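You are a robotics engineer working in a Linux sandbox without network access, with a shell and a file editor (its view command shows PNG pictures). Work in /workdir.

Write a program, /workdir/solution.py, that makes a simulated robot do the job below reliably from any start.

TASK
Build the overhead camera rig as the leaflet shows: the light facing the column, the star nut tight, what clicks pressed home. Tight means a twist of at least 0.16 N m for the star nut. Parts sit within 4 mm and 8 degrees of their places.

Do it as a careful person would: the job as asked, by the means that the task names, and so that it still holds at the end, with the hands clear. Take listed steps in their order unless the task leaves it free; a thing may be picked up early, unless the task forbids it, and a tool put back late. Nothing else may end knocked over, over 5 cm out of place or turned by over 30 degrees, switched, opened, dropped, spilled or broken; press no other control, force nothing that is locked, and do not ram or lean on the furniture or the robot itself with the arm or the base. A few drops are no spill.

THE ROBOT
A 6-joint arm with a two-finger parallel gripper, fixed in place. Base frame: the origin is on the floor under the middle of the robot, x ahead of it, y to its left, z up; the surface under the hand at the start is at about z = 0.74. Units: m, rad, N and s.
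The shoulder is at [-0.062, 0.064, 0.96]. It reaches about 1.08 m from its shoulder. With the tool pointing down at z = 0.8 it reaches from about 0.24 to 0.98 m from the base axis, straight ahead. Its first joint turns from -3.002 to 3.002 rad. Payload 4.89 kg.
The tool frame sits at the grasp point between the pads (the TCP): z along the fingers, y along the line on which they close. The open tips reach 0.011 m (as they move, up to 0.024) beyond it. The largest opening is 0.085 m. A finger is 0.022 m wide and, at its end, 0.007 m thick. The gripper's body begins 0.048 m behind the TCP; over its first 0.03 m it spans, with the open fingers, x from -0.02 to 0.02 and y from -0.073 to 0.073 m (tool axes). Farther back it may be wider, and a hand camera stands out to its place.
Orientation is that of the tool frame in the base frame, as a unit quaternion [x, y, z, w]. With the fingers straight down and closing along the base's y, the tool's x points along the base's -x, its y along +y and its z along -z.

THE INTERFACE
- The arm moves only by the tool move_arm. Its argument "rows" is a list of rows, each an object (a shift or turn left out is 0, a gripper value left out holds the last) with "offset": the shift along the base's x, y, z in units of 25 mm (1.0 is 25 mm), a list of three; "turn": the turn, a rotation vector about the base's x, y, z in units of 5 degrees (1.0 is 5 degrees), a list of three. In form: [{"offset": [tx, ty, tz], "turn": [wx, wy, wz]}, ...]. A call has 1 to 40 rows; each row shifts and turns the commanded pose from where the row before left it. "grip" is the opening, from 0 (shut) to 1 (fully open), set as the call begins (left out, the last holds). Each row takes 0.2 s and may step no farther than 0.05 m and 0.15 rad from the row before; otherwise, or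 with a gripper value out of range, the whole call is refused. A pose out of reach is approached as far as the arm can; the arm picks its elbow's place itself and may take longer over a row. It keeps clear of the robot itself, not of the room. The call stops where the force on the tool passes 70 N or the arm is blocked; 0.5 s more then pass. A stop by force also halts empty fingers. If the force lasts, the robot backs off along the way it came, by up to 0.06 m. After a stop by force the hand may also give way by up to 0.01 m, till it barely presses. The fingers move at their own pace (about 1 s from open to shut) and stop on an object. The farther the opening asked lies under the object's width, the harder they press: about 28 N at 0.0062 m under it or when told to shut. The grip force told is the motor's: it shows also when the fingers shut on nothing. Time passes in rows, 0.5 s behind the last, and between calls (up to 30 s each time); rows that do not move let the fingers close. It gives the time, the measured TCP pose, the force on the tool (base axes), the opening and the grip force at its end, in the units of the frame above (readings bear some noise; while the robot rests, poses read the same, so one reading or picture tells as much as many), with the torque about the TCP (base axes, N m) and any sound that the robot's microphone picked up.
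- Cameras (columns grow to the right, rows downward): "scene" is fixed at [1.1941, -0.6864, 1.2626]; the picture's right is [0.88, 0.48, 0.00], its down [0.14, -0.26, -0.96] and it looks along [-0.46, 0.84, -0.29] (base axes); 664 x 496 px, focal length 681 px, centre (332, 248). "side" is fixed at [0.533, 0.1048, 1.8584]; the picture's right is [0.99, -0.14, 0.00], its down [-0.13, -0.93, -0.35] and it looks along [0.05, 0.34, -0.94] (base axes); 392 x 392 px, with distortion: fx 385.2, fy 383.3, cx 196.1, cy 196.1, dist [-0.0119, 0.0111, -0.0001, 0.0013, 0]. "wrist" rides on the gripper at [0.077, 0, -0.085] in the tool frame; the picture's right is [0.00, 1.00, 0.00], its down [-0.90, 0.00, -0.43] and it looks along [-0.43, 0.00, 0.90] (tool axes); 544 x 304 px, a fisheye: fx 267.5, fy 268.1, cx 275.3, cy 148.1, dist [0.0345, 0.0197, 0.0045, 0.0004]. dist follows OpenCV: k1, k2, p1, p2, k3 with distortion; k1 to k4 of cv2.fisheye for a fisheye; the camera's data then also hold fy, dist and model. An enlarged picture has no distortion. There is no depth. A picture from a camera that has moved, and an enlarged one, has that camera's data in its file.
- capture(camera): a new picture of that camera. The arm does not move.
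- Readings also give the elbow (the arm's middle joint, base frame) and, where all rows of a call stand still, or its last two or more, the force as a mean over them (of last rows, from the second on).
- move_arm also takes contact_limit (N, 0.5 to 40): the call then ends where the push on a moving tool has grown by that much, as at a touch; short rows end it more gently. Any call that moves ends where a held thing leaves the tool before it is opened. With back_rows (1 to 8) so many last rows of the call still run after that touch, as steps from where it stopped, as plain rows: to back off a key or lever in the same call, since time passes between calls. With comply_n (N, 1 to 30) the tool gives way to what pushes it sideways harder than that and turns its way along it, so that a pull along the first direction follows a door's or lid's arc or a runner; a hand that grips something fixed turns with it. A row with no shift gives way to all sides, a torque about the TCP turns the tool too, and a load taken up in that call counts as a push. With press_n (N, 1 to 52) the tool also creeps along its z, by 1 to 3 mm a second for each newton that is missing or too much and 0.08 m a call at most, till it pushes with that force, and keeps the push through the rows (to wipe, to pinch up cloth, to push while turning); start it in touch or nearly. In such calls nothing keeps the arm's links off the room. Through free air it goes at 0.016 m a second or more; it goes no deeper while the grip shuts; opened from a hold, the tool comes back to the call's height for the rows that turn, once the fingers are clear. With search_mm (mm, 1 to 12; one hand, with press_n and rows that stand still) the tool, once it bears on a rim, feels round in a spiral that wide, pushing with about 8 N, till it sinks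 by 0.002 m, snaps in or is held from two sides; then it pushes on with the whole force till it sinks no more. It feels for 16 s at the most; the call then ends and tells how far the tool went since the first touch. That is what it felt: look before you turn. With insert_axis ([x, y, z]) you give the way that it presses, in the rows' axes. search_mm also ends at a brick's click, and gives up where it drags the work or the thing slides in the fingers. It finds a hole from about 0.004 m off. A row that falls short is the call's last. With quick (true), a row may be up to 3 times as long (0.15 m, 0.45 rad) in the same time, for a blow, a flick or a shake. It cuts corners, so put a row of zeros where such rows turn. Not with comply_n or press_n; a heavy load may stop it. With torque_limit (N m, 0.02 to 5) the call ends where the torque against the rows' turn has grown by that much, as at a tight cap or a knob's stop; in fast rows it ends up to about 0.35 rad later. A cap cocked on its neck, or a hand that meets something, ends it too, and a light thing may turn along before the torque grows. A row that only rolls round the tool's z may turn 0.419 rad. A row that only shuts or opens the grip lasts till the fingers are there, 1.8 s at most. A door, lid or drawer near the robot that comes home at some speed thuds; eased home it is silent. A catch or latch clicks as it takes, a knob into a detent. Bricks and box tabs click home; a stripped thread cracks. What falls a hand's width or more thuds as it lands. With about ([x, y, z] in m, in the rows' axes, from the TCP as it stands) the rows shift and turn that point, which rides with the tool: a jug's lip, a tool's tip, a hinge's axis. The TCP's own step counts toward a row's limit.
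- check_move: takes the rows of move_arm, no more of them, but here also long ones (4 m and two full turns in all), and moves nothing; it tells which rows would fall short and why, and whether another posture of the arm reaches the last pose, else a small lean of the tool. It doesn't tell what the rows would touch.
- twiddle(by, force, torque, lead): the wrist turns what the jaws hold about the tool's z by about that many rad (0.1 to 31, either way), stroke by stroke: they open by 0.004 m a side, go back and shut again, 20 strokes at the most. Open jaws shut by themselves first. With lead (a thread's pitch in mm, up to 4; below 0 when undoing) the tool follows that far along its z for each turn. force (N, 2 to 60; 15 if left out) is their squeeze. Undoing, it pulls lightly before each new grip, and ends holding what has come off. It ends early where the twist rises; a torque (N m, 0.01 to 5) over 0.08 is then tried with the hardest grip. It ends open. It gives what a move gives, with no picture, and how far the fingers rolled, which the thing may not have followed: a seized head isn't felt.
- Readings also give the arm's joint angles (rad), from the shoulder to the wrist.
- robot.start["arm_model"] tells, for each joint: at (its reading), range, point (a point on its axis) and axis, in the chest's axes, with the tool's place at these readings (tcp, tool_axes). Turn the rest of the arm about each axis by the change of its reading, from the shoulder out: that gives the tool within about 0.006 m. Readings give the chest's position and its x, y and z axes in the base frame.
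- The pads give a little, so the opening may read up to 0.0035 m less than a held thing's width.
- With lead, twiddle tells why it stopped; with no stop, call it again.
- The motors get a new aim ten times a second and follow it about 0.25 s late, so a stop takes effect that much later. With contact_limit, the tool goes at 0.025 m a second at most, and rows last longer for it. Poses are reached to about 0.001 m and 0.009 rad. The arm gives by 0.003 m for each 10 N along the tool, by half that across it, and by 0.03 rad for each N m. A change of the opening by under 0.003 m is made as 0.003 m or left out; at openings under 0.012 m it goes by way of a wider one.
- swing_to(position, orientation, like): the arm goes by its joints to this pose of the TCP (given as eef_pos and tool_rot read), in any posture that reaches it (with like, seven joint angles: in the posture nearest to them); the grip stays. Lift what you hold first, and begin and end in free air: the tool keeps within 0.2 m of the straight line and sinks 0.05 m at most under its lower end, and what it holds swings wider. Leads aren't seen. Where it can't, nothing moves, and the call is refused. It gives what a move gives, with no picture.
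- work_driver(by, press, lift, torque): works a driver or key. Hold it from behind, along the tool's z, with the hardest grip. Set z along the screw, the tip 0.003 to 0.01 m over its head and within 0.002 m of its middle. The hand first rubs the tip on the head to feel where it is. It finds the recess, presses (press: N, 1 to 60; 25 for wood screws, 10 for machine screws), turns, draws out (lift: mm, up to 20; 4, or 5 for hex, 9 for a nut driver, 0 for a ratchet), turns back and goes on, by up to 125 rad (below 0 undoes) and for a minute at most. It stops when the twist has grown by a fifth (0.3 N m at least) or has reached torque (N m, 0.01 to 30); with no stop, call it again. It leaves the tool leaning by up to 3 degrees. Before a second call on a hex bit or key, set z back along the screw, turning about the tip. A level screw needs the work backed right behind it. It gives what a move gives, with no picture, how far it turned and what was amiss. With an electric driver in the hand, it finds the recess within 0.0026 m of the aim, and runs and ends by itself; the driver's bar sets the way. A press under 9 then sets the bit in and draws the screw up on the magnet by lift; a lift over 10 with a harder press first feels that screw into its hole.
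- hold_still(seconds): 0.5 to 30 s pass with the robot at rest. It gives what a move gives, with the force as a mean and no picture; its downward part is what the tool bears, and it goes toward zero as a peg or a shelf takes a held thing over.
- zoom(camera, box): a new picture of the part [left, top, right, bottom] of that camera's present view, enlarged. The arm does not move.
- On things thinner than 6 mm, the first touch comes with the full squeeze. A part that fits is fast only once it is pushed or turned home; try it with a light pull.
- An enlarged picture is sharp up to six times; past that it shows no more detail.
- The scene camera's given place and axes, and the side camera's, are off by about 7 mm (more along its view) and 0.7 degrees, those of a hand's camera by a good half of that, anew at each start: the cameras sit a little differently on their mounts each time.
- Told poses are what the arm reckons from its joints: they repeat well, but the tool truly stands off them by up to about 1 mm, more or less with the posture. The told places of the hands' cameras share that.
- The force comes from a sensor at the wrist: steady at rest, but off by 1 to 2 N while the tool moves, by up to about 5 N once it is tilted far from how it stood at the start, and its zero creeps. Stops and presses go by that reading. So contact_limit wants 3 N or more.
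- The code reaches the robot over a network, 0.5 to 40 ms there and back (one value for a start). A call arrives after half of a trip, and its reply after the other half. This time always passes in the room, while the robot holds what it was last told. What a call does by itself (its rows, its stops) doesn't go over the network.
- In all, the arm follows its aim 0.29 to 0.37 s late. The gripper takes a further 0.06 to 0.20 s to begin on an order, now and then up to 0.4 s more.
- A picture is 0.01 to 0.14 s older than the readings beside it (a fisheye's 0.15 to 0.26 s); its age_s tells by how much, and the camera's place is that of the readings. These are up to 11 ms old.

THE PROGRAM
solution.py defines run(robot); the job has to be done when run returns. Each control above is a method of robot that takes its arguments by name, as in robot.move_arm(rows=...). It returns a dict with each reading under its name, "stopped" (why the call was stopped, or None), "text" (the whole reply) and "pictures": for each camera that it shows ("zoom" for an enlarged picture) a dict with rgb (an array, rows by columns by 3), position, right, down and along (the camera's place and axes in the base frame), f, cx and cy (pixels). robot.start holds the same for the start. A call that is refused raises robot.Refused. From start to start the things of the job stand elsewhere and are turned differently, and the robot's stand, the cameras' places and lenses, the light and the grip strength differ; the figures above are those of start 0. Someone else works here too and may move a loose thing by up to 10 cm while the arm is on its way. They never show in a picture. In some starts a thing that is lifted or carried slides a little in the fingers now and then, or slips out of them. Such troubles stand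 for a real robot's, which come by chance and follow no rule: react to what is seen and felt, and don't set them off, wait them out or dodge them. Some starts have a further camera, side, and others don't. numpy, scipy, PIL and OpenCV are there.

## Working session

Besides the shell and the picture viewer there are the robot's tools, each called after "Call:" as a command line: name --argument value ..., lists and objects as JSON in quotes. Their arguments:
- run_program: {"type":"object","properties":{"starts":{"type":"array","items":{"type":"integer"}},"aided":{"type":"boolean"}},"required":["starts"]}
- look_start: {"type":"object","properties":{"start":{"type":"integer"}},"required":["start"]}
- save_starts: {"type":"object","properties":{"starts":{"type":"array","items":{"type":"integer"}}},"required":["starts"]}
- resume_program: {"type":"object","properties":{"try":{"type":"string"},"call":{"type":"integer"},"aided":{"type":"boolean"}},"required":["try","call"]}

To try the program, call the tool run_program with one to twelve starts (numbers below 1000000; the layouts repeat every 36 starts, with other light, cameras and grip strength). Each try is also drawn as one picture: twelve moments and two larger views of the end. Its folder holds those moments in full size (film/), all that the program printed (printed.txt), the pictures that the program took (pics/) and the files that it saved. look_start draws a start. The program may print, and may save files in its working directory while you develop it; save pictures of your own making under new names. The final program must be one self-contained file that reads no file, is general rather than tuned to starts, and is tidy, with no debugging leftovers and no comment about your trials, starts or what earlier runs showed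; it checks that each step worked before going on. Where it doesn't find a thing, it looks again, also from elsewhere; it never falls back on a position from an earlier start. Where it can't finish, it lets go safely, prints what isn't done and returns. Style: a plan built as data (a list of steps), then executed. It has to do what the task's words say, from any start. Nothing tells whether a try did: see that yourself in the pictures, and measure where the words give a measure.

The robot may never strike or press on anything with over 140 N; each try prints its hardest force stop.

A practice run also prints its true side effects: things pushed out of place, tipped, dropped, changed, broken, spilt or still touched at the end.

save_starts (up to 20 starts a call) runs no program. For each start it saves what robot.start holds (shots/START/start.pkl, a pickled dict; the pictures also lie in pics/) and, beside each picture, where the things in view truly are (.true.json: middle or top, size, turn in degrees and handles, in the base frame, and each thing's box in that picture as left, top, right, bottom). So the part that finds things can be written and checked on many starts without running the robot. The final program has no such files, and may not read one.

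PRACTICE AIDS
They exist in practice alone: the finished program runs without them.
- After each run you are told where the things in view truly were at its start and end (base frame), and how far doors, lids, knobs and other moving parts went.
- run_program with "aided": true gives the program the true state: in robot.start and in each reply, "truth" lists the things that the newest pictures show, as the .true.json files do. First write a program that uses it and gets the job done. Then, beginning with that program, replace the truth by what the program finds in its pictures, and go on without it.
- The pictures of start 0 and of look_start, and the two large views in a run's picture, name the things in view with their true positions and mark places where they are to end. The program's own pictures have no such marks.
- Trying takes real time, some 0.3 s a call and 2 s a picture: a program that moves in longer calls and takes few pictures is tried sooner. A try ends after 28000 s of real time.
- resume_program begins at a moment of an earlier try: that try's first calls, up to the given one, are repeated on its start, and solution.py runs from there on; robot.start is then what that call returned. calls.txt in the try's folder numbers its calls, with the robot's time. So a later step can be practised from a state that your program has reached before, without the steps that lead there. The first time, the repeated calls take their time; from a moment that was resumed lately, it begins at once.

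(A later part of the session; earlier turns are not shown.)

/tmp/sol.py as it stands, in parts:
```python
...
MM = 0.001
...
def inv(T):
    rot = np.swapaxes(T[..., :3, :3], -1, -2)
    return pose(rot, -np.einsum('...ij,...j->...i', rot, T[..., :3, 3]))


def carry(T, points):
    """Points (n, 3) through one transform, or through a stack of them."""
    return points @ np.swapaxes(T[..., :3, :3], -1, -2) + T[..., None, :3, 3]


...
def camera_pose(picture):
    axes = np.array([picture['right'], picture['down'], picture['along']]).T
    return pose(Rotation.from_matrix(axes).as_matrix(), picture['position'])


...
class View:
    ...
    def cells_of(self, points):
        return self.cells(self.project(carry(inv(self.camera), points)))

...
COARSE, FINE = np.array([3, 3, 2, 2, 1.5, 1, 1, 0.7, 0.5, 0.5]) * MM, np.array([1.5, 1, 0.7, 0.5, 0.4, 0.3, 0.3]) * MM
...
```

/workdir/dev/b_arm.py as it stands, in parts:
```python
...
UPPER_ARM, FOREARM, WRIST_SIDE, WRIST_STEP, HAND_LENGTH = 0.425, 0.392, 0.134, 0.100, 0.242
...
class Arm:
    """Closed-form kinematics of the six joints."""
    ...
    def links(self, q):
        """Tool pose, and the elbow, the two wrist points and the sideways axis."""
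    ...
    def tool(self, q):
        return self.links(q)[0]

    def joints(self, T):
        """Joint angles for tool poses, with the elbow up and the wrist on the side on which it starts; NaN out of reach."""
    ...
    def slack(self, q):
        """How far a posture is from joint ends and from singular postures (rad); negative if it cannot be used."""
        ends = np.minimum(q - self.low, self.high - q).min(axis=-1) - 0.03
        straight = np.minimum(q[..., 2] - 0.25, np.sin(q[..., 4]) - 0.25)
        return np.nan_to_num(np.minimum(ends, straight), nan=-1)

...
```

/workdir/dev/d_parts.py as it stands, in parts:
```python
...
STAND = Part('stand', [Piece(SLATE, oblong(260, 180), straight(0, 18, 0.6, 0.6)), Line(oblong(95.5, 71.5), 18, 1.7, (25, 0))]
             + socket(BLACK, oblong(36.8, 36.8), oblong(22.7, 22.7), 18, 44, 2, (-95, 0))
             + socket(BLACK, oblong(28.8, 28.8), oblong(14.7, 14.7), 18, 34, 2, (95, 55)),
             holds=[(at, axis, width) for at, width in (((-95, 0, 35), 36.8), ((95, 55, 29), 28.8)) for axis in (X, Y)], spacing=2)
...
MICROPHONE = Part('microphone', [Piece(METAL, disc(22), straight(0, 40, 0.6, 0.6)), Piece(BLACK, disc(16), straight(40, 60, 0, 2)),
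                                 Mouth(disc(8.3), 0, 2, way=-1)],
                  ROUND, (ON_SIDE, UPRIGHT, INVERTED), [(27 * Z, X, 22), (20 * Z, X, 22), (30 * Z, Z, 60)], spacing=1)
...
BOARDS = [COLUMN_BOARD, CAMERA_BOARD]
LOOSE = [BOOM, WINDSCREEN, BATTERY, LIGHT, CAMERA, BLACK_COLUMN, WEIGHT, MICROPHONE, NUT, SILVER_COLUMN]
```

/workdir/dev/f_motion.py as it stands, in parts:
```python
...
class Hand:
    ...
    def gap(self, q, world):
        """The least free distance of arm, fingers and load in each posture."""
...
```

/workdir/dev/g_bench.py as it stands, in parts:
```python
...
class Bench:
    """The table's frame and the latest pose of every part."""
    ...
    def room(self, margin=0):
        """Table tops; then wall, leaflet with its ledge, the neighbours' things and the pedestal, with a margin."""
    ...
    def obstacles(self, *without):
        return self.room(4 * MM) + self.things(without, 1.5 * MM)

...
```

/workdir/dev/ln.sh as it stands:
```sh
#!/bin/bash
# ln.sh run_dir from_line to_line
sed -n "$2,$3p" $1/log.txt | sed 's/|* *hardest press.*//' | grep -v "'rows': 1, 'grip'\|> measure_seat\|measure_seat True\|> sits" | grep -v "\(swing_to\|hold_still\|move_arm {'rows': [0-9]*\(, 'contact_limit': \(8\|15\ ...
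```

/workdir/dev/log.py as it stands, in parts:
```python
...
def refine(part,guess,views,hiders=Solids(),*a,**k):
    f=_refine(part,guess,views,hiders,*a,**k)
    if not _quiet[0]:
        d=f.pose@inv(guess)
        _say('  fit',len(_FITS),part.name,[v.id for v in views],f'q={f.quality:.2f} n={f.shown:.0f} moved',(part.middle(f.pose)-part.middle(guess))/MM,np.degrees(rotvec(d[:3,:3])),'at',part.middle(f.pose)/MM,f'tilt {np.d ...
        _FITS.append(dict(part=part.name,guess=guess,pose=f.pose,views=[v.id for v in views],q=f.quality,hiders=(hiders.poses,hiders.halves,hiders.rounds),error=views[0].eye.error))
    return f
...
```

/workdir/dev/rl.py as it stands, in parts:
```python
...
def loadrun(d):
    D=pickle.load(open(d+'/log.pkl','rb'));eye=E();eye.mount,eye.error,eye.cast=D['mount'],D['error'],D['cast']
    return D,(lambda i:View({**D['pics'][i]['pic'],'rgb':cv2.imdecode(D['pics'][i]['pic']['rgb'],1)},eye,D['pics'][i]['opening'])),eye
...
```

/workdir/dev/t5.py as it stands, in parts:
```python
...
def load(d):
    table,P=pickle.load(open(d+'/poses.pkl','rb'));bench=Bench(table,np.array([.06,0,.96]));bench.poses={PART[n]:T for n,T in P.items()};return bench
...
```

View /tmp/m.png

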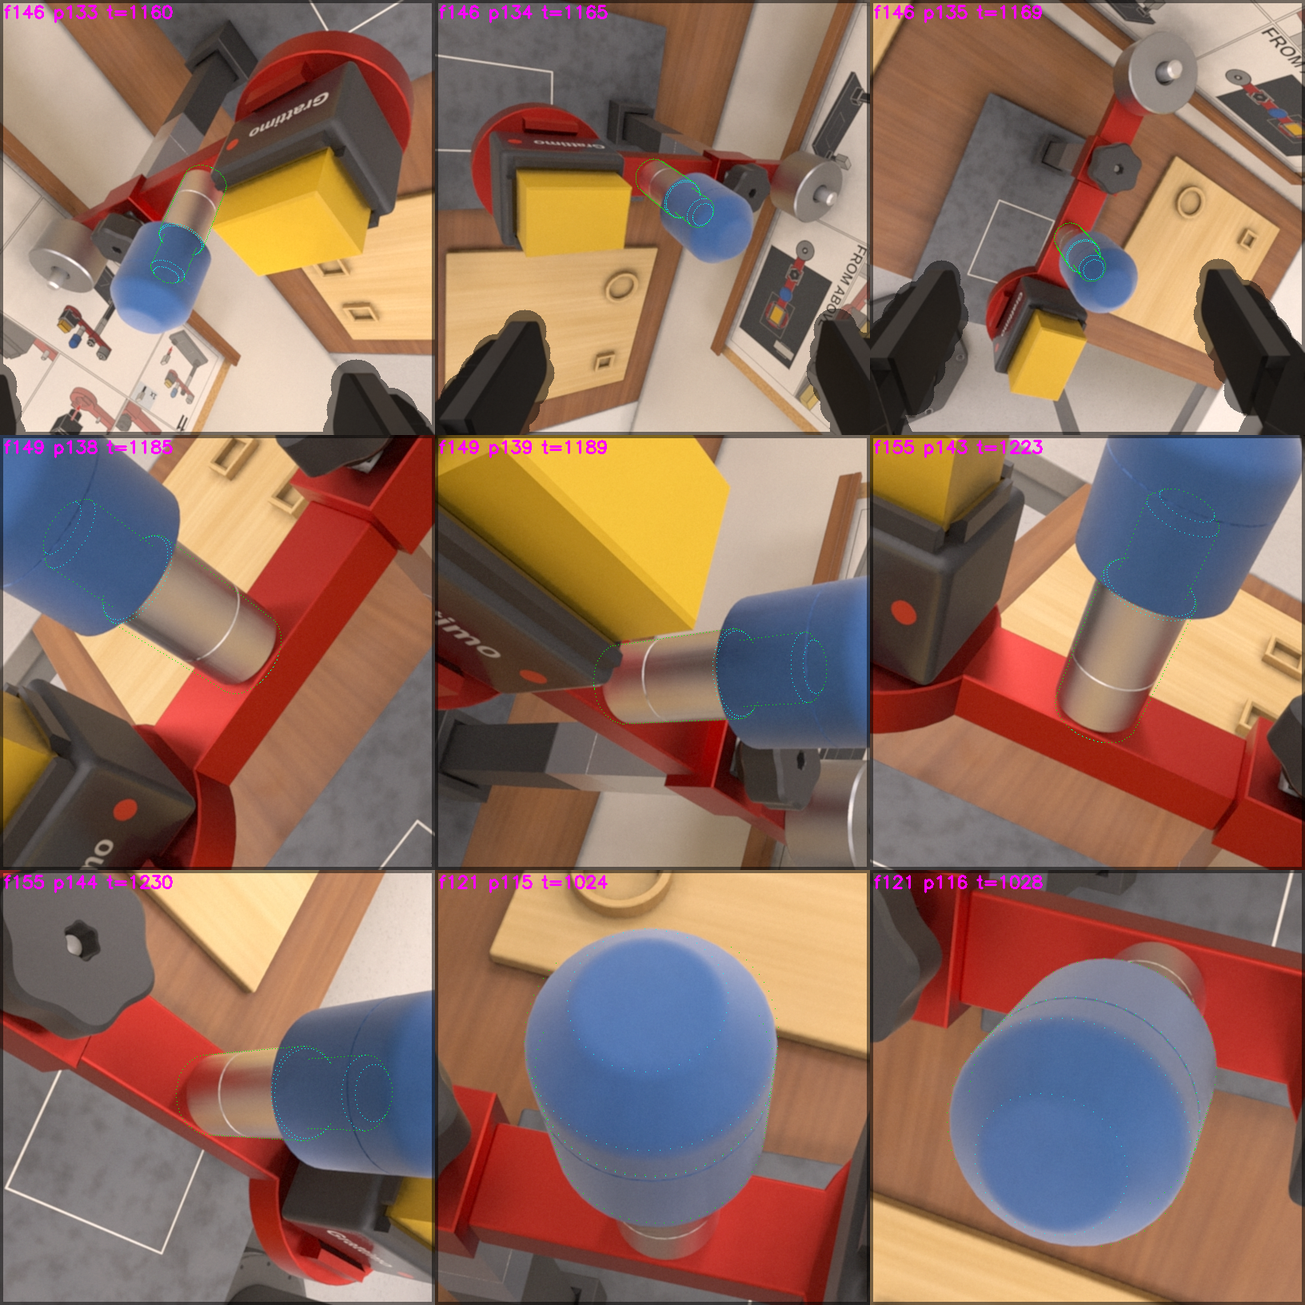

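```bash
cd /workdir && cat dev/c_shape.py; sed -n '/^def refine/,/^def likeness/p' dev/e_vision.py
```

```text
# ---------------------------------------------------------------- shapes

class Solids:
    """Boxes and upright cylinders, each with its own pose, for distances and lines of sight."""

    def __init__(self, poses=(), halves=(), rounds=()):
        self.poses, self.halves = np.reshape(poses, (-1, 4, 4)), np.reshape(halves, (-1, 3))
        self.rounds = np.asarray(rounds, bool)

    @staticmethod
    def box(low, high):
        low, high = np.asarray(low, float), np.asarray(high, float)
        return Solids(pose(None, (low + high) / 2), (high - low) / 2, [False])

    def __add__(self, other):
        return Solids(*(np.concatenate([getattr(self, k), getattr(other, k)]) for k in ('poses', 'halves', 'rounds')))

    def at(self, T):
        return Solids(T @ self.poses, self.halves, self.rounds)

    def grown(self, margin):
        return Solids(self.poses, self.halves + margin, self.rounds)

    def distance(self, points, reach=0.1):
        """Signed distance of points (..., 3) to the nearest solid, capped at reach."""
        flat = points.reshape(-1, 3)
        nearest = np.full(len(flat), reach)
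        low, high = flat.min(axis=0, initial=np.inf) - reach, flat.max(axis=0, initial=-np.inf) + reach
        for T, half, is_round in zip(self.poses, self.halves, self.rounds):
            span = np.abs(T[:3, :3]) @ half
            if (T[:3, 3] - span > high).any() or (T[:3, 3] + span < low).any():
                continue
            x, y, z = np.abs(T[:3, :3].T @ flat.T - (T[:3, 3] @ T[:3, :3])[:, None])
            a, c = (np.hypot(x, y) if is_round else x) - half[0], z - half[2]
            b = np.full_like(a, -1) if is_round else y - half[1]
            outside = np.sqrt(np.maximum(a, 0) ** 2 + np.maximum(b, 0) ** 2 + np.maximum(c, 0) ** 2)
            np.minimum(nearest, outside + np.minimum(np.maximum(np.maximum(a, b), c), 0), out=nearest)
        return nearest.reshape(points.shape[:-1])

    def between(self, point, radius, eyes):
        """The solids that may stand between a ball and any of the eyes."""
        if not len(self.poses):
            return self
        sights = np.linspace(point, eyes, 20).reshape(-1, 3)
        outside = np.maximum(np.abs(carry(inv(self.poses), sights)) - self.halves[:, None], 0)
        near = np.linalg.norm(outside, axis=-1).min(axis=1) < radius
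        return Solids(self.poses[near], self.halves[near], self.rounds[near])

    def hide(self, points, eye):
        """Which points (n, 3) are hidden from the eye."""
        if not len(self.poses) or not len(points):
            return np.zeros(len(points), bool)
        back = inv(self.poses)
        start = carry(back, points)
        ray = carry(back, eye[None]) - start
        ray[np.abs(ray) < 1e-9] = 1e-9
        a, b = (-self.halves[:, None] - start) / ray, (self.halves[:, None] - start) / ray
        enter, leave = np.minimum(a, b).max(axis=-1), np.maximum(a, b).min(axis=-1)
        if self.rounds.any():
            s, r = start[self.rounds, :, :2], ray[self.rounds, :, :2]
            rr = (r * r).sum(axis=-1)
            middle = -(s * r).sum(axis=-1) / rr
            square = middle ** 2 - ((s * s).sum(axis=-1) - self.halves[self.rounds, :1] ** 2) / rr
            chord = np.where(square > 0, np.sqrt(np.abs(square)), -1)
            enter[self.rounds] = np.maximum(enter[self.rounds], middle - chord)
            leave[self.rounds] = np.minimum(leave[self.rounds], middle + chord)
        return (np.maximum(enter, 0) < np.minimum(leave, 1)).any(axis=0)


def oblong(length, width, radius=0):
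    """Outline of a rectangle, as a function of how far it is drawn in."""
    corners = np.array([(1, 1), (-1, 1), (-1, -1), (1, -1)])
    if not radius:
        return lambda inset: corners * (np.array([length, width]) / 2 - inset)
    a = np.radians(np.arange(4)[:, None] * 90 + np.linspace(0, 90, 5)).ravel()
    centres = np.repeat(corners * (np.array([length, width]) / 2 - radius), 5, axis=0)
    return lambda inset: centres + max(radius - inset, 0.01) * np.c_[np.cos(a), np.sin(a)]


def disc(diameter, lobe=0):
    """Outline of a circle or, with lobes, of a six-pointed star knob."""
    a = np.linspace(0, 2 * np.pi, 72 if lobe else 40, endpoint=False)
    return lambda inset: (diameter / 2 - inset + lobe * (np.cos(6 * a) - 1))[:, None] * np.c_[np.cos(a), np.sin(a)]


def oval(length, width):
    return lambda inset: disc(width)(inset) * (length / width, 1)


def rail(length, inner, outer, degrees):
    """Outline of a bar that lies beside the middle, turned about it; only its inner face is drawn in."""
    half, rot = length / 2, spin(Z, np.radians(degrees))[:2, :2]
    return lambda inset: np.array([(half, outer), (-half, outer), (-half, inner + inset), (half, inner + inset)]) @ rot.T


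def straight(bottom, top, bevel_bottom=0, bevel_top=0):
    """Profile [(inset, z)] of a straight piece with bevelled ends."""
    return ([(bevel_bottom, bottom)] if bevel_bottom else []) + [(0, bottom + abs(bevel_bottom))] \
        + [(0, top - abs(bevel_top))] + ([(bevel_top, top)] if bevel_top else [])


def rounded(bottom, top, radius):
    """Profile of a piece with rounded ends."""
    arc = [(radius * (1 - np.sin(a)), radius * (1 - np.cos(a))) for a in np.linspace(0, np.pi / 2, 5)]
    return [(i, bottom + z) for i, z in arc] + [(i, top - z) for i, z in arc[::-1]]


def sweep(outline, profile, at):
    """An outline drawn along a profile, both in mm: its rings of corners and the normals of its faces."""
    rings = MM * np.array([np.c_[outline(inset) + at, np.full(len(outline(0)), z)] for inset, z in profile])
    along = np.roll(rings, -1, axis=1) - rings
    return rings, unit(np.cross(along[:-1] + along[1:], rings[1:] - rings[:-1]))


def ring_edges(rings, below, above, lift, bright=0):
    """Edges as rows of: both ends, both faces' normals, a step into free air, the bright side if known."""
    fields = np.broadcast_arrays(rings, np.roll(rings, -1, axis=1), below, above, lift, bright)
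    return np.stack(fields, axis=2).reshape(-1, 6, 3)


class Piece:
    """A solid piece of one colour."""
    gap = Solids()

    def __init__(self, colour, outline, profile, at=(0, 0)):
        self.colour = colour
        self.rings, self.faces = rings, faces = sweep(outline, profile, at)
        cap = np.broadcast_to(Z, faces[:1].shape)
        below, above, beside = np.concatenate([-cap, faces]), np.concatenate([faces, cap]), np.roll(faces, 1, axis=1)
        upright = np.stack([rings[:-1], rings[1:], beside, faces, unit(beside + faces) * MM, 0 * faces], axis=2)
        self.edges = np.concatenate([ring_edges(rings, below, above, unit(below + above) * MM), upright.reshape(-1, 6, 3)])
        low, high = rings.min(axis=(0, 1)), rings.max(axis=(0, 1))
        radii = np.linalg.norm(outline(0), axis=1) * MM
        is_round = len(radii) > 20
        half = np.r_[[radii.max()] * 2, (high - low)[2] / 2] if is_round else (high - low) / 2
        self.solid = Solids(pose(None, (low + high) / 2), half, [is_round])
        self.core = Solids(self.solid.poses, half - 0.2 * MM - is_round * np.ptp(radii) * (X + Y), [is_round])
        cut = max(inset for inset, _ in profile) * MM
        self.core.halves -= 0.45 * cut * np.array([1, 1, 0.3])

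    def triangles(self):
        """The surface as triangles (n, 3, 3) that turn anticlockwise seen from outside."""
        ends = self.rings[[0, -1]].mean(axis=1, keepdims=True) + 0 * self.rings[:1]
        here = np.concatenate([ends[:1], self.rings, ends[1:]])
        onward = np.roll(here, -1, axis=1)
        halves = [(here[:-1], onward[:-1], onward[1:]), (here[:-1], onward[1:], here[1:])]
        return np.concatenate([np.stack(corners, axis=2).reshape(-1, 3, 3) for corners in halves])


class Mouth:
    """The rim of a hole that opens upward (way = 1) or downward (way = -1) at height z."""
    colour = None

    def __init__(self, outline, z, bevel=0, at=(0, 0), way=1):
        profile = [(0, z - way * (bevel + 1)), (0, z - way * bevel)] + ([(-bevel, z)] if bevel else [])
        rings, faces = sweep(outline, profile, at)
        faces = np.concatenate([-way * faces, np.broadcast_to(way * Z, faces[:1].shape)])
        self.edges = ring_edges(rings[1:], faces[:-1], faces[1:], Z * ((z + way) * MM - rings[1:, :, 2:]))
        self.gap = Solids(pose(None, rings[-1].mean(axis=0)), np.ptp(rings[-1], axis=0) / 2 + Z * MM, [len(rings[0]) > 20])


class Line:
    """A bright line drawn on a level face."""
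    colour, gap = None, Solids()

    def __init__(self, outline, z, width, at=(0, 0)):
        rings, outward = sweep(outline, [(0, z), (0, z + 1)], at)
        rings = sweep(outline, [(-width / 2, z), (width / 2, z)], at)[0]
        self.edges = ring_edges(rings, Z, Z, Z * MM, np.concatenate([-outward, outward]))

def refine(part, guess, views, hiders=Solids(), blurs=COARSE, tie=leeway(10, 15), calibrate=False):
    """Fits the part's edges to the views. Each view but the last may be slightly shifted, as the arm's readings are."""
    T, shifts, eye = guess, np.zeros((len(views), 3)), views[0].eye
    hiders = hiders.between(part.middle(guess), part.radius + 0.02, [view.camera[:3, 3] for view in views])
    for blur in blurs:
        H, g = np.zeros((12 + shifts.size,) * 2), np.zeros(12 + shifts.size)
        drift = inv(guess) @ T
        H[:6, :6], g[:6] = tie, tie @ np.r_[drift[:3, 3], rotvec(drift[:3, :3])]
        H[6:12, 6:12] = leeway(5, 0.6) if calibrate else leeway(1e-3, 1e-4)
        g[6:12] = calibrate * H[6:12, 6:12] @ eye.error
        stiffness = np.repeat(np.r_[np.full(len(views) - 1, 0.4), 0.4 if calibrate else 0.02] * MM, 3) ** -2
        H[12:, 12:], g[12:] = np.diag(stiffness), stiffness * shifts.ravel()
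        found = total = 0
        for k, view in enumerate(views):
            match = matches(part, T, view, shifts[k], blur, hiders)
            if match is None:
                continue
            off, by_part, by_camera, worth, weight = match
            J = np.c_[by_part, by_camera, by_camera[:, :3]]
            W = J.T * worth * weight * min(1, 60 / len(off)) / (0.6 * blur) ** 2
            columns = np.r_[:12, 12 + 3 * k:15 + 3 * k]
            H[np.ix_(columns, columns)] += W @ J
            g[columns] += W @ off
            found, total = found + worth @ weight, total + weight.sum()
        step = -np.linalg.solve(H, g)
        T, shifts = nudged(T, step[:6]), shifts + step[12:].reshape(-1, 3)
        if calibrate:
            eye.error = eye.error + step[6:12]
    return Fit(T, found / (total + 10) * np.sqrt(colour_match(part, T, views, hiders)), total)


def levelled(T):
    """The pose stood flat on the table."""
    return pose(frame(Z, T[:3, 0]), (*T[:2, 3], TABLE_HEIGHT))


def calibrate(guess, views, rng):
    """Finds the hand camera's error together with the stand's pose."""
    eye, best, error = views[0].eye, Fit(guess, 0), np.zeros(6)
    for scatter in (0, 1, 1, 1, 1, 0.6, 0.6, 0.3, 0.3):
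        eye.error = error + rng.normal(size=6) * scatter * (3, 3, 6, 3, 3, 3) * MM
        fit = refine(STAND, levelled(best.pose), views, blurs=np.r_[6 * MM, 5 * MM, 4 * MM, COARSE], tie=FLAT, calibrate=True)
        if fit.quality > best.quality:
            best, error = fit, eye.error
    eye.error = error
    return refine(STAND, levelled(best.pose), views, blurs=FINE, tie=FLAT, calibrate=True)


def distinct(part, poses, scores, count, apart_by):
    """Indices of the best poses, no two of them alike."""
    order = np.argsort(-scores)[:4000]
    middles, rot = part.middle(poses[order]), poses[order, :3, :3]
    alive, chosen = scores[order] > 0.4 * scores.max(), []
    while alive.any() and len(chosen) < count:
        k = alive.argmax()
        chosen.append(order[k])
        alike = np.einsum('nij,sij->ns', rot, rot[k] @ part.symmetries[:, :3, :3]).max(axis=1) > 1 + 2 * np.cos(0.5)
        alive &= ~(alike & (np.linalg.norm(middles - middles[k], axis=1) < apart_by))
    return np.array(chosen, int)


def search(part, views, feet, rng, hiders=Solids(), rests=None, count=8):
    """The part's best fits to the views among poses that rest at these points (n, 3)."""
    views = [view for view in views if view.clear[view.cells_of(feet)].any()]
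    turns, starts = max(18, int(part.radius / 4 / MM)), []
    for rest in rests or part.rests:
        about = max(1, int(np.ceil(turns / part.turns))) if abs(rest[2, 2]) > 0.99 else turns
        rot = spin(Z, np.arange(about) * 2 * np.pi / about / (part.turns if about < turns else 1)) @ rest
        at_origin = part.laid(rot, np.zeros((about, 3)))
        middles = feet + part.middle(at_origin[0])
        spots = feet[promising(part, views, middles) & (hiders.distance(middles) > 0)]
        starts.append(shifted(np.tile(at_origin, (len(spots), 1, 1)), np.repeat(spots, about, axis=0)))
    return sift(part, np.concatenate(starts), views, rng, hiders, count)


def scattered(part, T, rng, shift, degrees, axes=np.eye(3), count=6000):
    """Random poses around T, shifted (mm) along and turned about the given axes through the part's middle."""
    size = rng.random((count, 1))
    turn = Rotation.from_rotvec(rng.normal(size=(count, 3)) * size * np.radians(degrees) @ axes.T).as_matrix()
    rot = turn @ T[:3, :3]
    return pose(rot, part.middle(T) + rng.normal(size=(count, 3)) * size * shift * MM @ axes.T - rot @ part.centre)


def sift(part, poses, views, rng, hiders, count):
    """The best fits that grow from many rough poses."""
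    if len(poses):
        poses = poses[distinct(part, poses, likeness(part, poses, views, 4 * MM), 6 * count, 0.012)]
    if not len(poses):
        return []
    for size, blur in ((4, 3), (4, 2.5), (3, 2), (2, 1.5), (1.5, 1.2), (1, 1)):
        steps = rng.normal(size=(len(poses), 50, 6)) * size * MM * np.r_[1, 1, 1, [1 / part.radius] * 3] * rng.random((len(poses), 50, 1))
        steps[:, 0] = 0
        turn = Rotation.from_rotvec(1.5 * steps[..., 3:].reshape(-1, 3)).as_matrix().reshape(len(poses), -1, 3, 3)
        rot = turn @ poses[:, None, :3, :3]
        trials = pose(rot, part.middle(poses)[:, None] + steps[..., :3] - rot @ part.centre)
        scores = likeness(part, trials.reshape(-1, 4, 4), views, blur * MM).reshape(len(poses), -1)
        poses = trials[np.arange(len(poses)), scores.argmax(axis=1)]
    best = distinct(part, poses, scores.max(axis=1), count, 0.008)
    return sorted((refine(part, T, views, hiders, COARSE[3:]) for T in poses[best]), key=lambda fit: -fit.quality)


def promising(part, views, middles):
    """Which points have some of the part's colours, and an edge, near them in the views that show them."""
    good, shown = np.zeros((2, len(middles)))
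    for view in views:
        cells = view.cells_of(middles)
        scale = view.f / np.linalg.norm(middles - view.camera[:3, 3], axis=1)
        coloured = np.uint8(view.colours[np.unique(part.colours)].max(axis=0) > 160)
        near_colour = cv2.distanceTransform(1 - cv2.erode(coloured, np.ones((3, 3))), cv2.DIST_L2, 3)[cells] < 10 * MM * scale
        near_edge = view.edge_distances[(slice(None), *cells)].min(axis=0) < 0.7 * part.radius * scale
        good, shown = good + near_colour * near_edge * view.clear[cells], shown + view.clear[cells]
    return good > 0.5 * shown


def light_vote(T, views, hiders):
    """Positive if the views show the light's yellow dots on its -x face, negative if on the other; 0 if they don't tell."""
    vote = 0
    for view in views:
        eye = view.camera[:3, 3]
        facing = unit(eye - LIGHT.middle(T)) @ T[:3, 0]
        points = carry(T, MM * grid([10.5 * np.sign(facing)], np.linspace(-21, 21, 25), np.linspace(52, 78, 16)))
        cells = view.cells_of(points)
        shown = (view.clear[cells] > 0) & ~hiders.hide(points, eye)
        if abs(facing) > 0.25 and shown.mean() > 0.5:
            red, _, blue = view.rgb[cells][shown].T + 12.0
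            dotted = np.ptp(np.percentile(np.log(red / blue), (25, 90))) > 0.2
            vote += -facing if dotted else 0.6 * facing
    return vote


def find_table(pictures, base):
    """The frame of the table in front of the robot (x along the wall, y toward it), from where pictures show wood."""
    cell, half = 0.01, 130
    axis = np.arange(-half, half + 1) * cell
    plane = np.stack(np.broadcast_arrays(axis[None], axis[:, None], TABLE_HEIGHT), axis=-1)
    wood = np.zeros(plane.shape[:2], np.float32)
    for picture in pictures:
        maps = colour_maps(picture['rgb'], colour_cast([picture['rgb']])).astype(np.float32) / 255
        evidence = np.maximum(maps[TEAK], 0.3 * maps[PINE]) - np.maximum(maps[WHITE], maps[METAL] > 0.6)
        spots = pixels(picture, carry(inv(camera_pose(picture)), plane)).astype(np.float32)
        wood += cv2.remap(evidence, spots, None, cv2.INTER_LINEAR)
    length, depth = np.rint(np.ptp(TABLE.corners, axis=0)[:2] / cell).astype(int)
    best = -np.inf, None
    for degrees in range(360):
        warp = cv2.getRotationMatrix2D((half, half), degrees, 1)
        level = cv2.warpAffine(np.clip(wood, -1, 1), warp, wood.shape)
        score = (2 * cv2.boxFilter(level, -1, (length, depth), normalize=False)
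                 - cv2.boxFilter(level, -1, (length + 12, depth + 12), normalize=False))
        rot = spin(Z, np.radians(degrees))
        offset = plane - base @ rot
        score[(np.abs(offset[..., 0]) > 0.5) | (offset[..., 1] < 0.3) | (offset[..., 1] > 1.0)] = -np.inf
        if score.max() > best[0]:
            best = score.max(), pose(rot, rot @ (plane.reshape(-1, 3)[score.argmax()] - TABLE.centre * (1, 1, 0)))
    return Fit(best[1], best[0] / (length * depth))
```

```bash
cd /workdir && cat dev/rl.py; cat > dev/q.py <<'E'
from rl import *
D,view,eye=loadrun('runs/033_start7')
for k,st in enumerate(D['states']):
    if st['call'] in (619,970,1138,1151,1150,1149) or 1138<st['call']<1170:
        arm=Arm(st['start']);q=st['q'];T,elbow,wrist,centre,side=arm.links(q);I=inv(st['table'])
        P={p.name:p for p in LOOSE+BOARDS+[STAND]}
        b=Bench(st['table'],arm.base);b.poses={P[k]:T for k,T in st['poses'].items()};b.rig=[P[k] for k in st['rig']]
        print(k,st['call'],q,'gap',arm.gap(q,b.obstacles()),arm.gap(q,b.room()))
        for n,p in dict(tcp=T[:3,3],elbow=elbow,wrist=wrist,corner=wrist+WRIST_SIDE*side,centre=centre,cam=carry(T,np.array([[.083,0,-.1]]))[0]).items(): print('  ',n,carry(I,p[None])[0]*1000)
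        print('  z',I[:3,:3]@T[:3,2],'x',I[:3,:3]@T[:3,0], 'stand',(I@b.poses[STAND])[:3,3]*1000)
E
python3 dev/q.py; grep -n "force on the tool passed\|leant" runs/033_start*/log.txt | grep "#" | cut -c1-330
```

```text
import sys;sys.argv=['x','runs/033_start1']
from lib import *
class E: pass
def loadrun(d):
    D=pickle.load(open(d+'/log.pkl','rb'));eye=E();eye.mount,eye.error,eye.cast=D['mount'],D['error'],D['cast']
    return D,(lambda i:View({**D['pics'][i]['pic'],'rgb':cv2.imdecode(D['pics'][i]['pic']['rgb'],1)},eye,D['pics'][i]['opening'])),eye
def mk(z,d=36,top=40.5,ins=7.3,sh=30): return Part('w',[Piece(BLUE,disc(d),straight(0,z-.3)),Piece(BLUE,disc(d),[(0,z+.3),(0,sh),(ins,top)]),Mouth(disc(16.6),0,2,way=-1)],ROUND)
if __name__=='__main__':
  S=[]
  for d in ('runs/033_start1','runs/033_start12','runs/033_start0'):
    D,view,eye=loadrun(d);f=[f for f in D['fits'] if f['part']=='windscreen' and len(f['views'])==3][0];S.append((f['pose'],[view(i) for i in f['views']]))
  for z in (17,18,19,20,21,22,23):
    P=mk(z);print(z,[round(refine(P,T,V,blurs=FINE,tie=leeway(.7,.5)).quality,2) for T,V in S])
12 619 [ 0.38  1.12  0.41  1.22  1.68 -0.36] gap -0.011429625524774566 -0.007429625524774563
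   tcp [ 293.3  -107.07  164.94]
   elbow [ 229.07 -530.65  406.21]
   wrist [ 383.98 -171.03  424.55]
   corner [ 260.91 -118.01  424.55]
   centre [298.64 -30.44 394.42]
   cam [ 293.69 -154.1   286.09]
  z [-0.02 -0.32 -0.95] x [-0.02 -0.95  0.32] stand [  25.65 -209.61    0.21]
21 970 [ 0.97  0.81  0.93  1.4   2.32 -2.69] gap 0.025407957096742685 0.025407957096742685
   tcp [ -24.3  -160.7   244.67]
   elbow [  21.85 -578.8   512.94]
   wrist [ -48.51 -199.14  445.38]
   corner [-180.27 -223.55  445.38]
   centre [-197.4  -131.16  411.18]
   cam [-84.13 -66.36 311.06]
  z [ 0.72 -0.12 -0.69] x [ 0.14  0.99 -0.03] stand [  25.75 -209.2    -0.05]
28 1138 [0.41 0.56 1.34 1.79 1.11 2.69] gap 0.03599999999999999 0.03599999999999999
   tcp [  97.75 -167.91  224.32]
   elbow [ 160.21 -670.47  579.53]
   wrist [ 294.77 -325.33  451.32]
   corner [ 169.92 -276.66  451.32]
   centre [ 206.02 -184.07  440.14]
   cam [140.18 -91.95 320.85]
  z [-0.45  0.07 -0.89] x [-0.03  1.    0.09] stand [  37.05 -223.65   -0.06]
29 1146 [0.38 0.57 1.34 1.77 1.06 2.73] gap 0.03599999999999999 0.03599999999999999
   tcp [ 112.93 -168.72  222.71]
   elbow [ 169.67 -670.88  577.48]
   wrist [ 317.11 -332.32  445.94]
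   corner [ 194.26 -278.81  445.94]
   centre [ 233.77 -188.09  431.49]
   cam [167.03 -94.   314.25]
  z [-0.5   0.08 -0.86] x [0.05 1.   0.06] stand [  37.05 -223.65   -0.06]
30 1169 [1.03 0.86 0.6  1.82 1.05 2.77] gap 0.03599999999999999 0.03599999999999999
   tcp [-379.02  -88.05  378.27]
   elbow [   1.18 -568.1   496.54]
   wrist [ -91.54 -189.65  539.49]
   corner [-221.69 -221.54  539.49]
   centre [-243.98 -130.57  574.54]
   cam [-364.54  -46.61  500.59]
  z [-0.56  0.18 -0.81] x [-0.5   0.71  0.5 ] stand [  56.26 -225.11    0.  ]
runs/033_start7/log.txt:568: 935.4    #619 swing_to {} [760.4 395.8 905.4] F [-0.6 -0.2 -0.5] M [0.03, -0.06, 0.04] w 0.0319 4.1 the arm was blocked (hand on something outside) the wrist leant on something, up to 84 N | stops so far: 1
runs/033_start7/log.txt:1041:1418.7    #970 swing_to {} [497.  581.2 985.3] F [ -3.2 -18.9  12.1] M [-0.17, -0.71, -0.63] w 0.0857 2.2 the force on the tool passed its limit at 75 N (the readings are from after the stop) stops so far: 2, the hardest at 75 N
runs/033_start7/log.txt:1260:1621.0    #1138 swing_to {} [578.6 490.5 964.4] F [-7.2  4.4  3.4] M [-0.33, -0.05, 0.05] w 0.0864 3.9 the force on the tool passed its limit at 70 N (the readings are from after the stop) stops so far: 3, the hardest at 75 N
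runs/033_start7/log.txt:1275:1629.7    #1146 swing_to {} [588.2 478.8 963. ] F [-12.7   5.3  15.1] M [-0.18, 0.23, 0.19] w 0.0869 3.8 the force on the tool passed its limit at 70 N (the readings are from after the stop) stops so far: 4, the hardest at 75 N
```

```bash
cd /workdir && grep -n "^61[7-9]\|^970\|^969" runs/033_start7/calls.txt | cut -c1-400; head -3 runs/033_start7/calls.txt | cut -c1-300; dev/ln.sh runs/033_start7 1005 1046 | cut -c1-260
```

```text
617:617 931.5 s hold_still
618:618 931.5 s zoom
619:619 935.4 s swing_to
969:969 1416.9 s zoom
970:970 1418.7 s swing_to
1 1.3 s move_arm
2 3.4 s swing_to
3 4.4 s hold_still
1377.2 follow boom True [-0.22 -0.05 0.41]
1377.2 fit 177 microphone [165,166] q=0.42 n=166 moved [1.02 0.71 -4.11] [0.45 0.48 -0.95] at [521.62 543.15 957.57] tilt 1.7
1377.2 sits False [1.11 -4.15 0.63 0.]
1377.2 ! Setback in advance the microphone does not sit
1377.2 = state 19 call 939
1377.2 > look_around #939
1379.5 #940 swing_to {} [132.1 749 1100.1] F [-0.1 1.6 -1.5] w 0.0847 0.1 stops so far: 1
1383.3 #942 swing_to {} [-22.6 860.2 1092.6] F [1 4.4 -1.6] w 0.0847 0 stops so far: 1
1384.3 #943 hold_still {seconds: 0.5} [-22.6 860.2 1092.5] F [1.1 4.4 -1.7] w 0.0847 0.2 stops so far: 1
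1386.7 #945 swing_to {} [296.5 829.7 1136.6] F [0.5 3.1 -1.7] w 0.0847 0 stops so far: 1
1387.7 #946 hold_still {seconds: 0.5} [296.5 829.7 1136.5] F [0.6 3.1 -1.7] w 0.0847 0.1 stops so far: 1
1391.8 #948 swing_to {} [312.8 543.5 1101.4] F [-0.2 2.4 -1.5] w 0.0847 0 stops so far: 1
1392.8 #949 hold_still {seconds: 0.5} [312.8 543.5 1101.4] F [-0.3 2.3 -1.4] w 0.0847 0 stops so far: 1
1394.2 #951 swing_to {} [425.8 430.7 1101.2] F [-0.6 2.1 -1.3] w 0.0847 0 stops so far: 1
1395.2 #952 hold_still {seconds: 0.5} [425.9 430.7 1101.2] F [-0.6 2.4 -1.4] w 0.0847 0 stops so far: 1
1397.6 #954 swing_to {} [630.3 303.8 1119.5] F [0.8 2.7 -1.3] w 0.0847 0 stops so far: 1
1398.6 #955 hold_still {seconds: 0.5} [630.2 303.9 1119.4] F [0.8 2.7 -1.2] w 0.0847 0.1 stops so far: 1
1400.7 #957 swing_to {} [742.7 191.7 1119.6] F [1.3 2.7 -1.2] w 0.0847 0 stops so far: 1
1401.7 #958 hold_still {seconds: 0.5} [742.7 191.7 1119.6] F [1.3 2.8 -1.] w 0.0847 0.2 stops so far: 1
1404.1 #960 swing_to {} [856.5 77.4 1119.2] F [1.4 2.6 -1.3] w 0.0847 0 stops so far: 1
1405.1 #961 hold_still {seconds: 0.5} [856.5 77.4 1119.2] F [1.4 2.6 -1.3] w 0.0847 0.1 stops so far: 1
1405.1 fit 178 stand [167,168,169,170,171,172,173] q=0.55 n=936 moved [-0.16 -0.22 -0.2] [0.03 0.15 -0.03] at [498.28 512.62 761.95] tilt 0.0
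1405.1 > identify #962
1405.1 poses {colu: [298,779,748],came: [482,494,937],stan: [498,513,762],blac: [559,587,816],silv: [558,587,904],boom: [536,560,945],star: [557,586,949],coun: [601,636,949],batt: [482,494,976],ligh: 
1405.1 = state 20 call 962
1405.1 > advance microphone #962
1411.1 #963 swing_to {} [519.6 538.5 1010.5] F [-0.5 0.4 -0.6] w 0.0847 0.1 stops so far: 1
1412.1 #964 hold_still {seconds: 0.5} [519.6 538.5 1010.6] F [-0.4 0.2 -0.7] w 0.0847 0 stops so far: 1
1414.6 #966 swing_to {} [481.9 526.4 1036.9] F [-1.6 1.3 -1.2] w 0.0847 0 stops so far: 1
1415.9 #967 swing_to {} [502.7 568.5 984.7] F [-7.3 -16.8 28.8] w 0.0857 2.4 heard: snap,pop | stops so far: 1
1416.9 #968 hold_still {seconds: 0.5} [503.1 569.2 984.4] F [-7.3 -13.8 26.8] w 0.0857 2.6 stops so far: 1
1416.9 fit 179 boom [174,175] q=0.22 n=288 moved [-0 0 -0.] [0 -0 0.] at [536.36 559.75 944.99] tilt 2.0
1416.9 follow boom False [0 0 0.]
1416.9 > measure_stand #969
1418.7 #970 swing_to {} [497 581.2 985.3] F [-3.2 -18.9 12.1] w 0.0857 2.2 the force on the tool passed its limit at 75 N (the readings are from after the stop) stops so far: 2,the hardest at 75 N
1418.7 ! Setback in measure_stand the arm was stopped on its way: the force on the tool passed its limit at 75 N (the readings are from after the stop); the commanded pose is now the measured one
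1418.7 ! Setback in measure_seat the arm was stopped on its way: the force on the tool passed its limit at 75 N (the readings are from after the stop); the commanded pose is now the measured one
1418.7 ! Setback in advance the arm was stopped on its way: the force on the tool passed its limit at 75 N (the readings are from after the stop); the commanded pose is now the measured one
1418.7 = state 21 call 970
1418.7 > advance microphone #970
```

```bash
cd /workdir && cat > dev/q.py <<'E'
from rl import *
D,view,eye=loadrun('runs/033_start7')
st=D['states'][12];arm=Arm(st['start']);P={p.name:p for p in LOOSE+BOARDS+[STAND]}
b=Bench(st['table'],arm.base);b.poses={P[k]:T for k,T in st['poses'].items()};b.rig=[P[k] for k in st['rig']]
T0=camera_pose(D['pics'][106]['pic']);v=view(106)
grip=st['load'][1];T0=D['fits'][110]['pose']@inv(grip)
q0=arm.joints(T0);q1=st['q'];print(q0,q1,T0[:3,3])
for s in np.linspace(0,3,16):
    q=q0+s*(q1-q0);T=arm.tool(q);print(round(s,1),q,(inv(b.table)@T)[:3,3]*1000,round(arm.gap(q,b.obstacles())*1000),round(arm.slack(q),2))
print(arm.low,arm.high)
E
python3 dev/q.py
```

```text
[ 0.2   1.21  0.54  1.75  1.58 -1.25] [ 0.38  1.12  0.41  1.22  1.68 -0.36] [0.9 0.3 0.8]
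0.0 [ 0.2   1.21  0.54  1.75  1.58 -1.25] [455.96 -73.1   58.3 ] 24 0.29
0.2 [ 0.24  1.19  0.52  1.64  1.6  -1.07] [422.96 -75.24  77.54] 24 0.27
0.4 [ 0.27  1.17  0.49  1.54  1.62 -0.9 ] [389.99 -79.77  97.85] 12 0.24
0.6 [ 0.31  1.15  0.46  1.43  1.64 -0.72] [357.27 -86.62 119.21] 2 0.21
0.8 [ 0.34  1.14  0.43  1.32  1.66 -0.54] [324.97 -95.75 141.59] -6 0.18
1.0 [ 0.38  1.12  0.41  1.22  1.68 -0.36] [ 293.3  -107.07  164.94] -11 0.16
1.2 [ 0.41  1.1   0.38  1.11  1.7  -0.19] [ 262.41 -120.5   189.23] -19 0.13
1.4 [ 0.45  1.08  0.35  1.01  1.72 -0.01] [ 232.48 -135.93  214.41] -28 0.1
1.6 [0.49 1.06 0.32 0.9  1.74 0.17] [ 203.65 -153.23  240.43] -24 0.07
1.8 [0.52 1.04 0.3  0.79 1.76 0.34] [ 176.08 -172.3   267.22] -17 0.05
2.0 [0.56 1.03 0.27 0.69 1.78 0.52] [ 149.89 -192.98  294.73] -3 0.02
2.2 [0.59 1.01 0.24 0.58 1.8  0.7 ] [ 125.18 -215.13  322.89] 10 -0.01
2.4 [0.63 0.99 0.21 0.47 1.82 0.87] [ 102.07 -238.6   351.63] 22 -0.04
2.6 [0.67 0.97 0.19 0.37 1.84 1.05] [  80.64 -263.23  380.86] 36 -0.06
2.8 [0.7  0.95 0.16 0.26 1.86 1.23] [  60.95 -288.87  410.53] 25 -0.09
3.0 [0.74 0.94 0.13 0.15 1.88 1.41] [  43.07 -315.35  440.53] 15 -0.12
[-1.93 -1.66  0.03 -1.15 -2.97 -3.05] [2.97 1.95 2.86 4.76 2.97 3.05]
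```

```bash
cd /workdir && for s in 1 12; do grep -n "Setback in advance\|= state" runs/033_start$s/log.txt | grep -B1 "no way to see" | head -4 | cut -c1-120; done; python3 - <<'E'
import json,glob
for f in glob.glob('/workdir/shots/0/pics/*.true.json'):
    d=json.load(open(f))
    for t in d['things']:
        if t['name'] in('foam windscreen','microphone'): print(t)
    print({k:v for k,v in d.items() if k!='things'})
    break
E
cat > dev/q.py <<'E'
from rl import *
S=[]
for d in ('runs/033_start1','runs/033_start7','runs/033_start12','runs/033_start0'):
    D,view,eye=loadrun(d);fs=[f for f in D['fits'] if f['part']=='microphone' and len(f['views'])==3][:1]
    for f in fs:
        V=[view(i) for i in f['views']];T=refine(MICROPHONE,f['pose'],V,blurs=FINE).pose
        zs=np.arange(8,18,.2)
        for v in V:
            e=(inv(T)@v.camera)[:3,3];a=np.arctan2(e[1],e[0])+np.linspace(-.9,.9,15)
            pts=np.array([[11*np.cos(b),11*np.sin(b),z] for z in zs for b in a])*MM
            g=v.rgb[v.cells_of(carry(T,pts))].mean(-1).reshape(len(zs),-1).mean(1)
            print(d,zs[g.argmax()].round(1),g.max().round(),np.median(g).round(),(g>(g.max()+np.median(g))/2).sum()*.2)
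E
python3 dev/q.py
```

```text
681:1135.1 = state 14 call 772
701:1181.4 ! Setback in advance there is no way to see the windscreen
702:1181.4 = state 15 call 814
710:1198.5 ! Setback in advance there is no way to see the windscreen
663:1142.7 = state 13 call 731
678:1183.9 ! Setback in advance there is no way to see the windscreen
--
685:1218.9 = state 15 call 790
{'name': 'microphone', 'centre': [0.696, 0.269, 0.754], 'size': [0.022, 0.022, 0.06], 'yaw': 138.0, 'tilt': 104, 'foot_top_z': [0.736, 0.773]}
{'name': 'foam windscreen', 'centre': [0.863, 0.117, 0.768], 'size': [0.036, 0.036, 0.041], 'yaw': -106.0, 'tilt': 0, 'foot_top_z': [0.748, 0.789]}
{'time_s': 0.0}
runs/033_start1 17.0 160.0 157.0 2.8000000000000003
runs/033_start1 9.0 171.0 168.0 2.6
runs/033_start1 14.6 171.0 155.0 0.6000000000000001
runs/033_start7 14.8 154.0 141.0 0.4
runs/033_start7 17.8 193.0 187.0 2.6
runs/033_start7 14.8 157.0 140.0 0.6000000000000001
runs/033_start12 15.0 210.0 209.0 1.4000000000000001
runs/033_start12 16.4 222.0 210.0 0.8
runs/033_start12 8.6 209.0 207.0 1.0
runs/033_start0 9.6 171.0 170.0 2.8000000000000003
runs/033_start0 8.0 178.0 177.0 2.8000000000000003
runs/033_start0 8.0 166.0 164.0 3.2
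```

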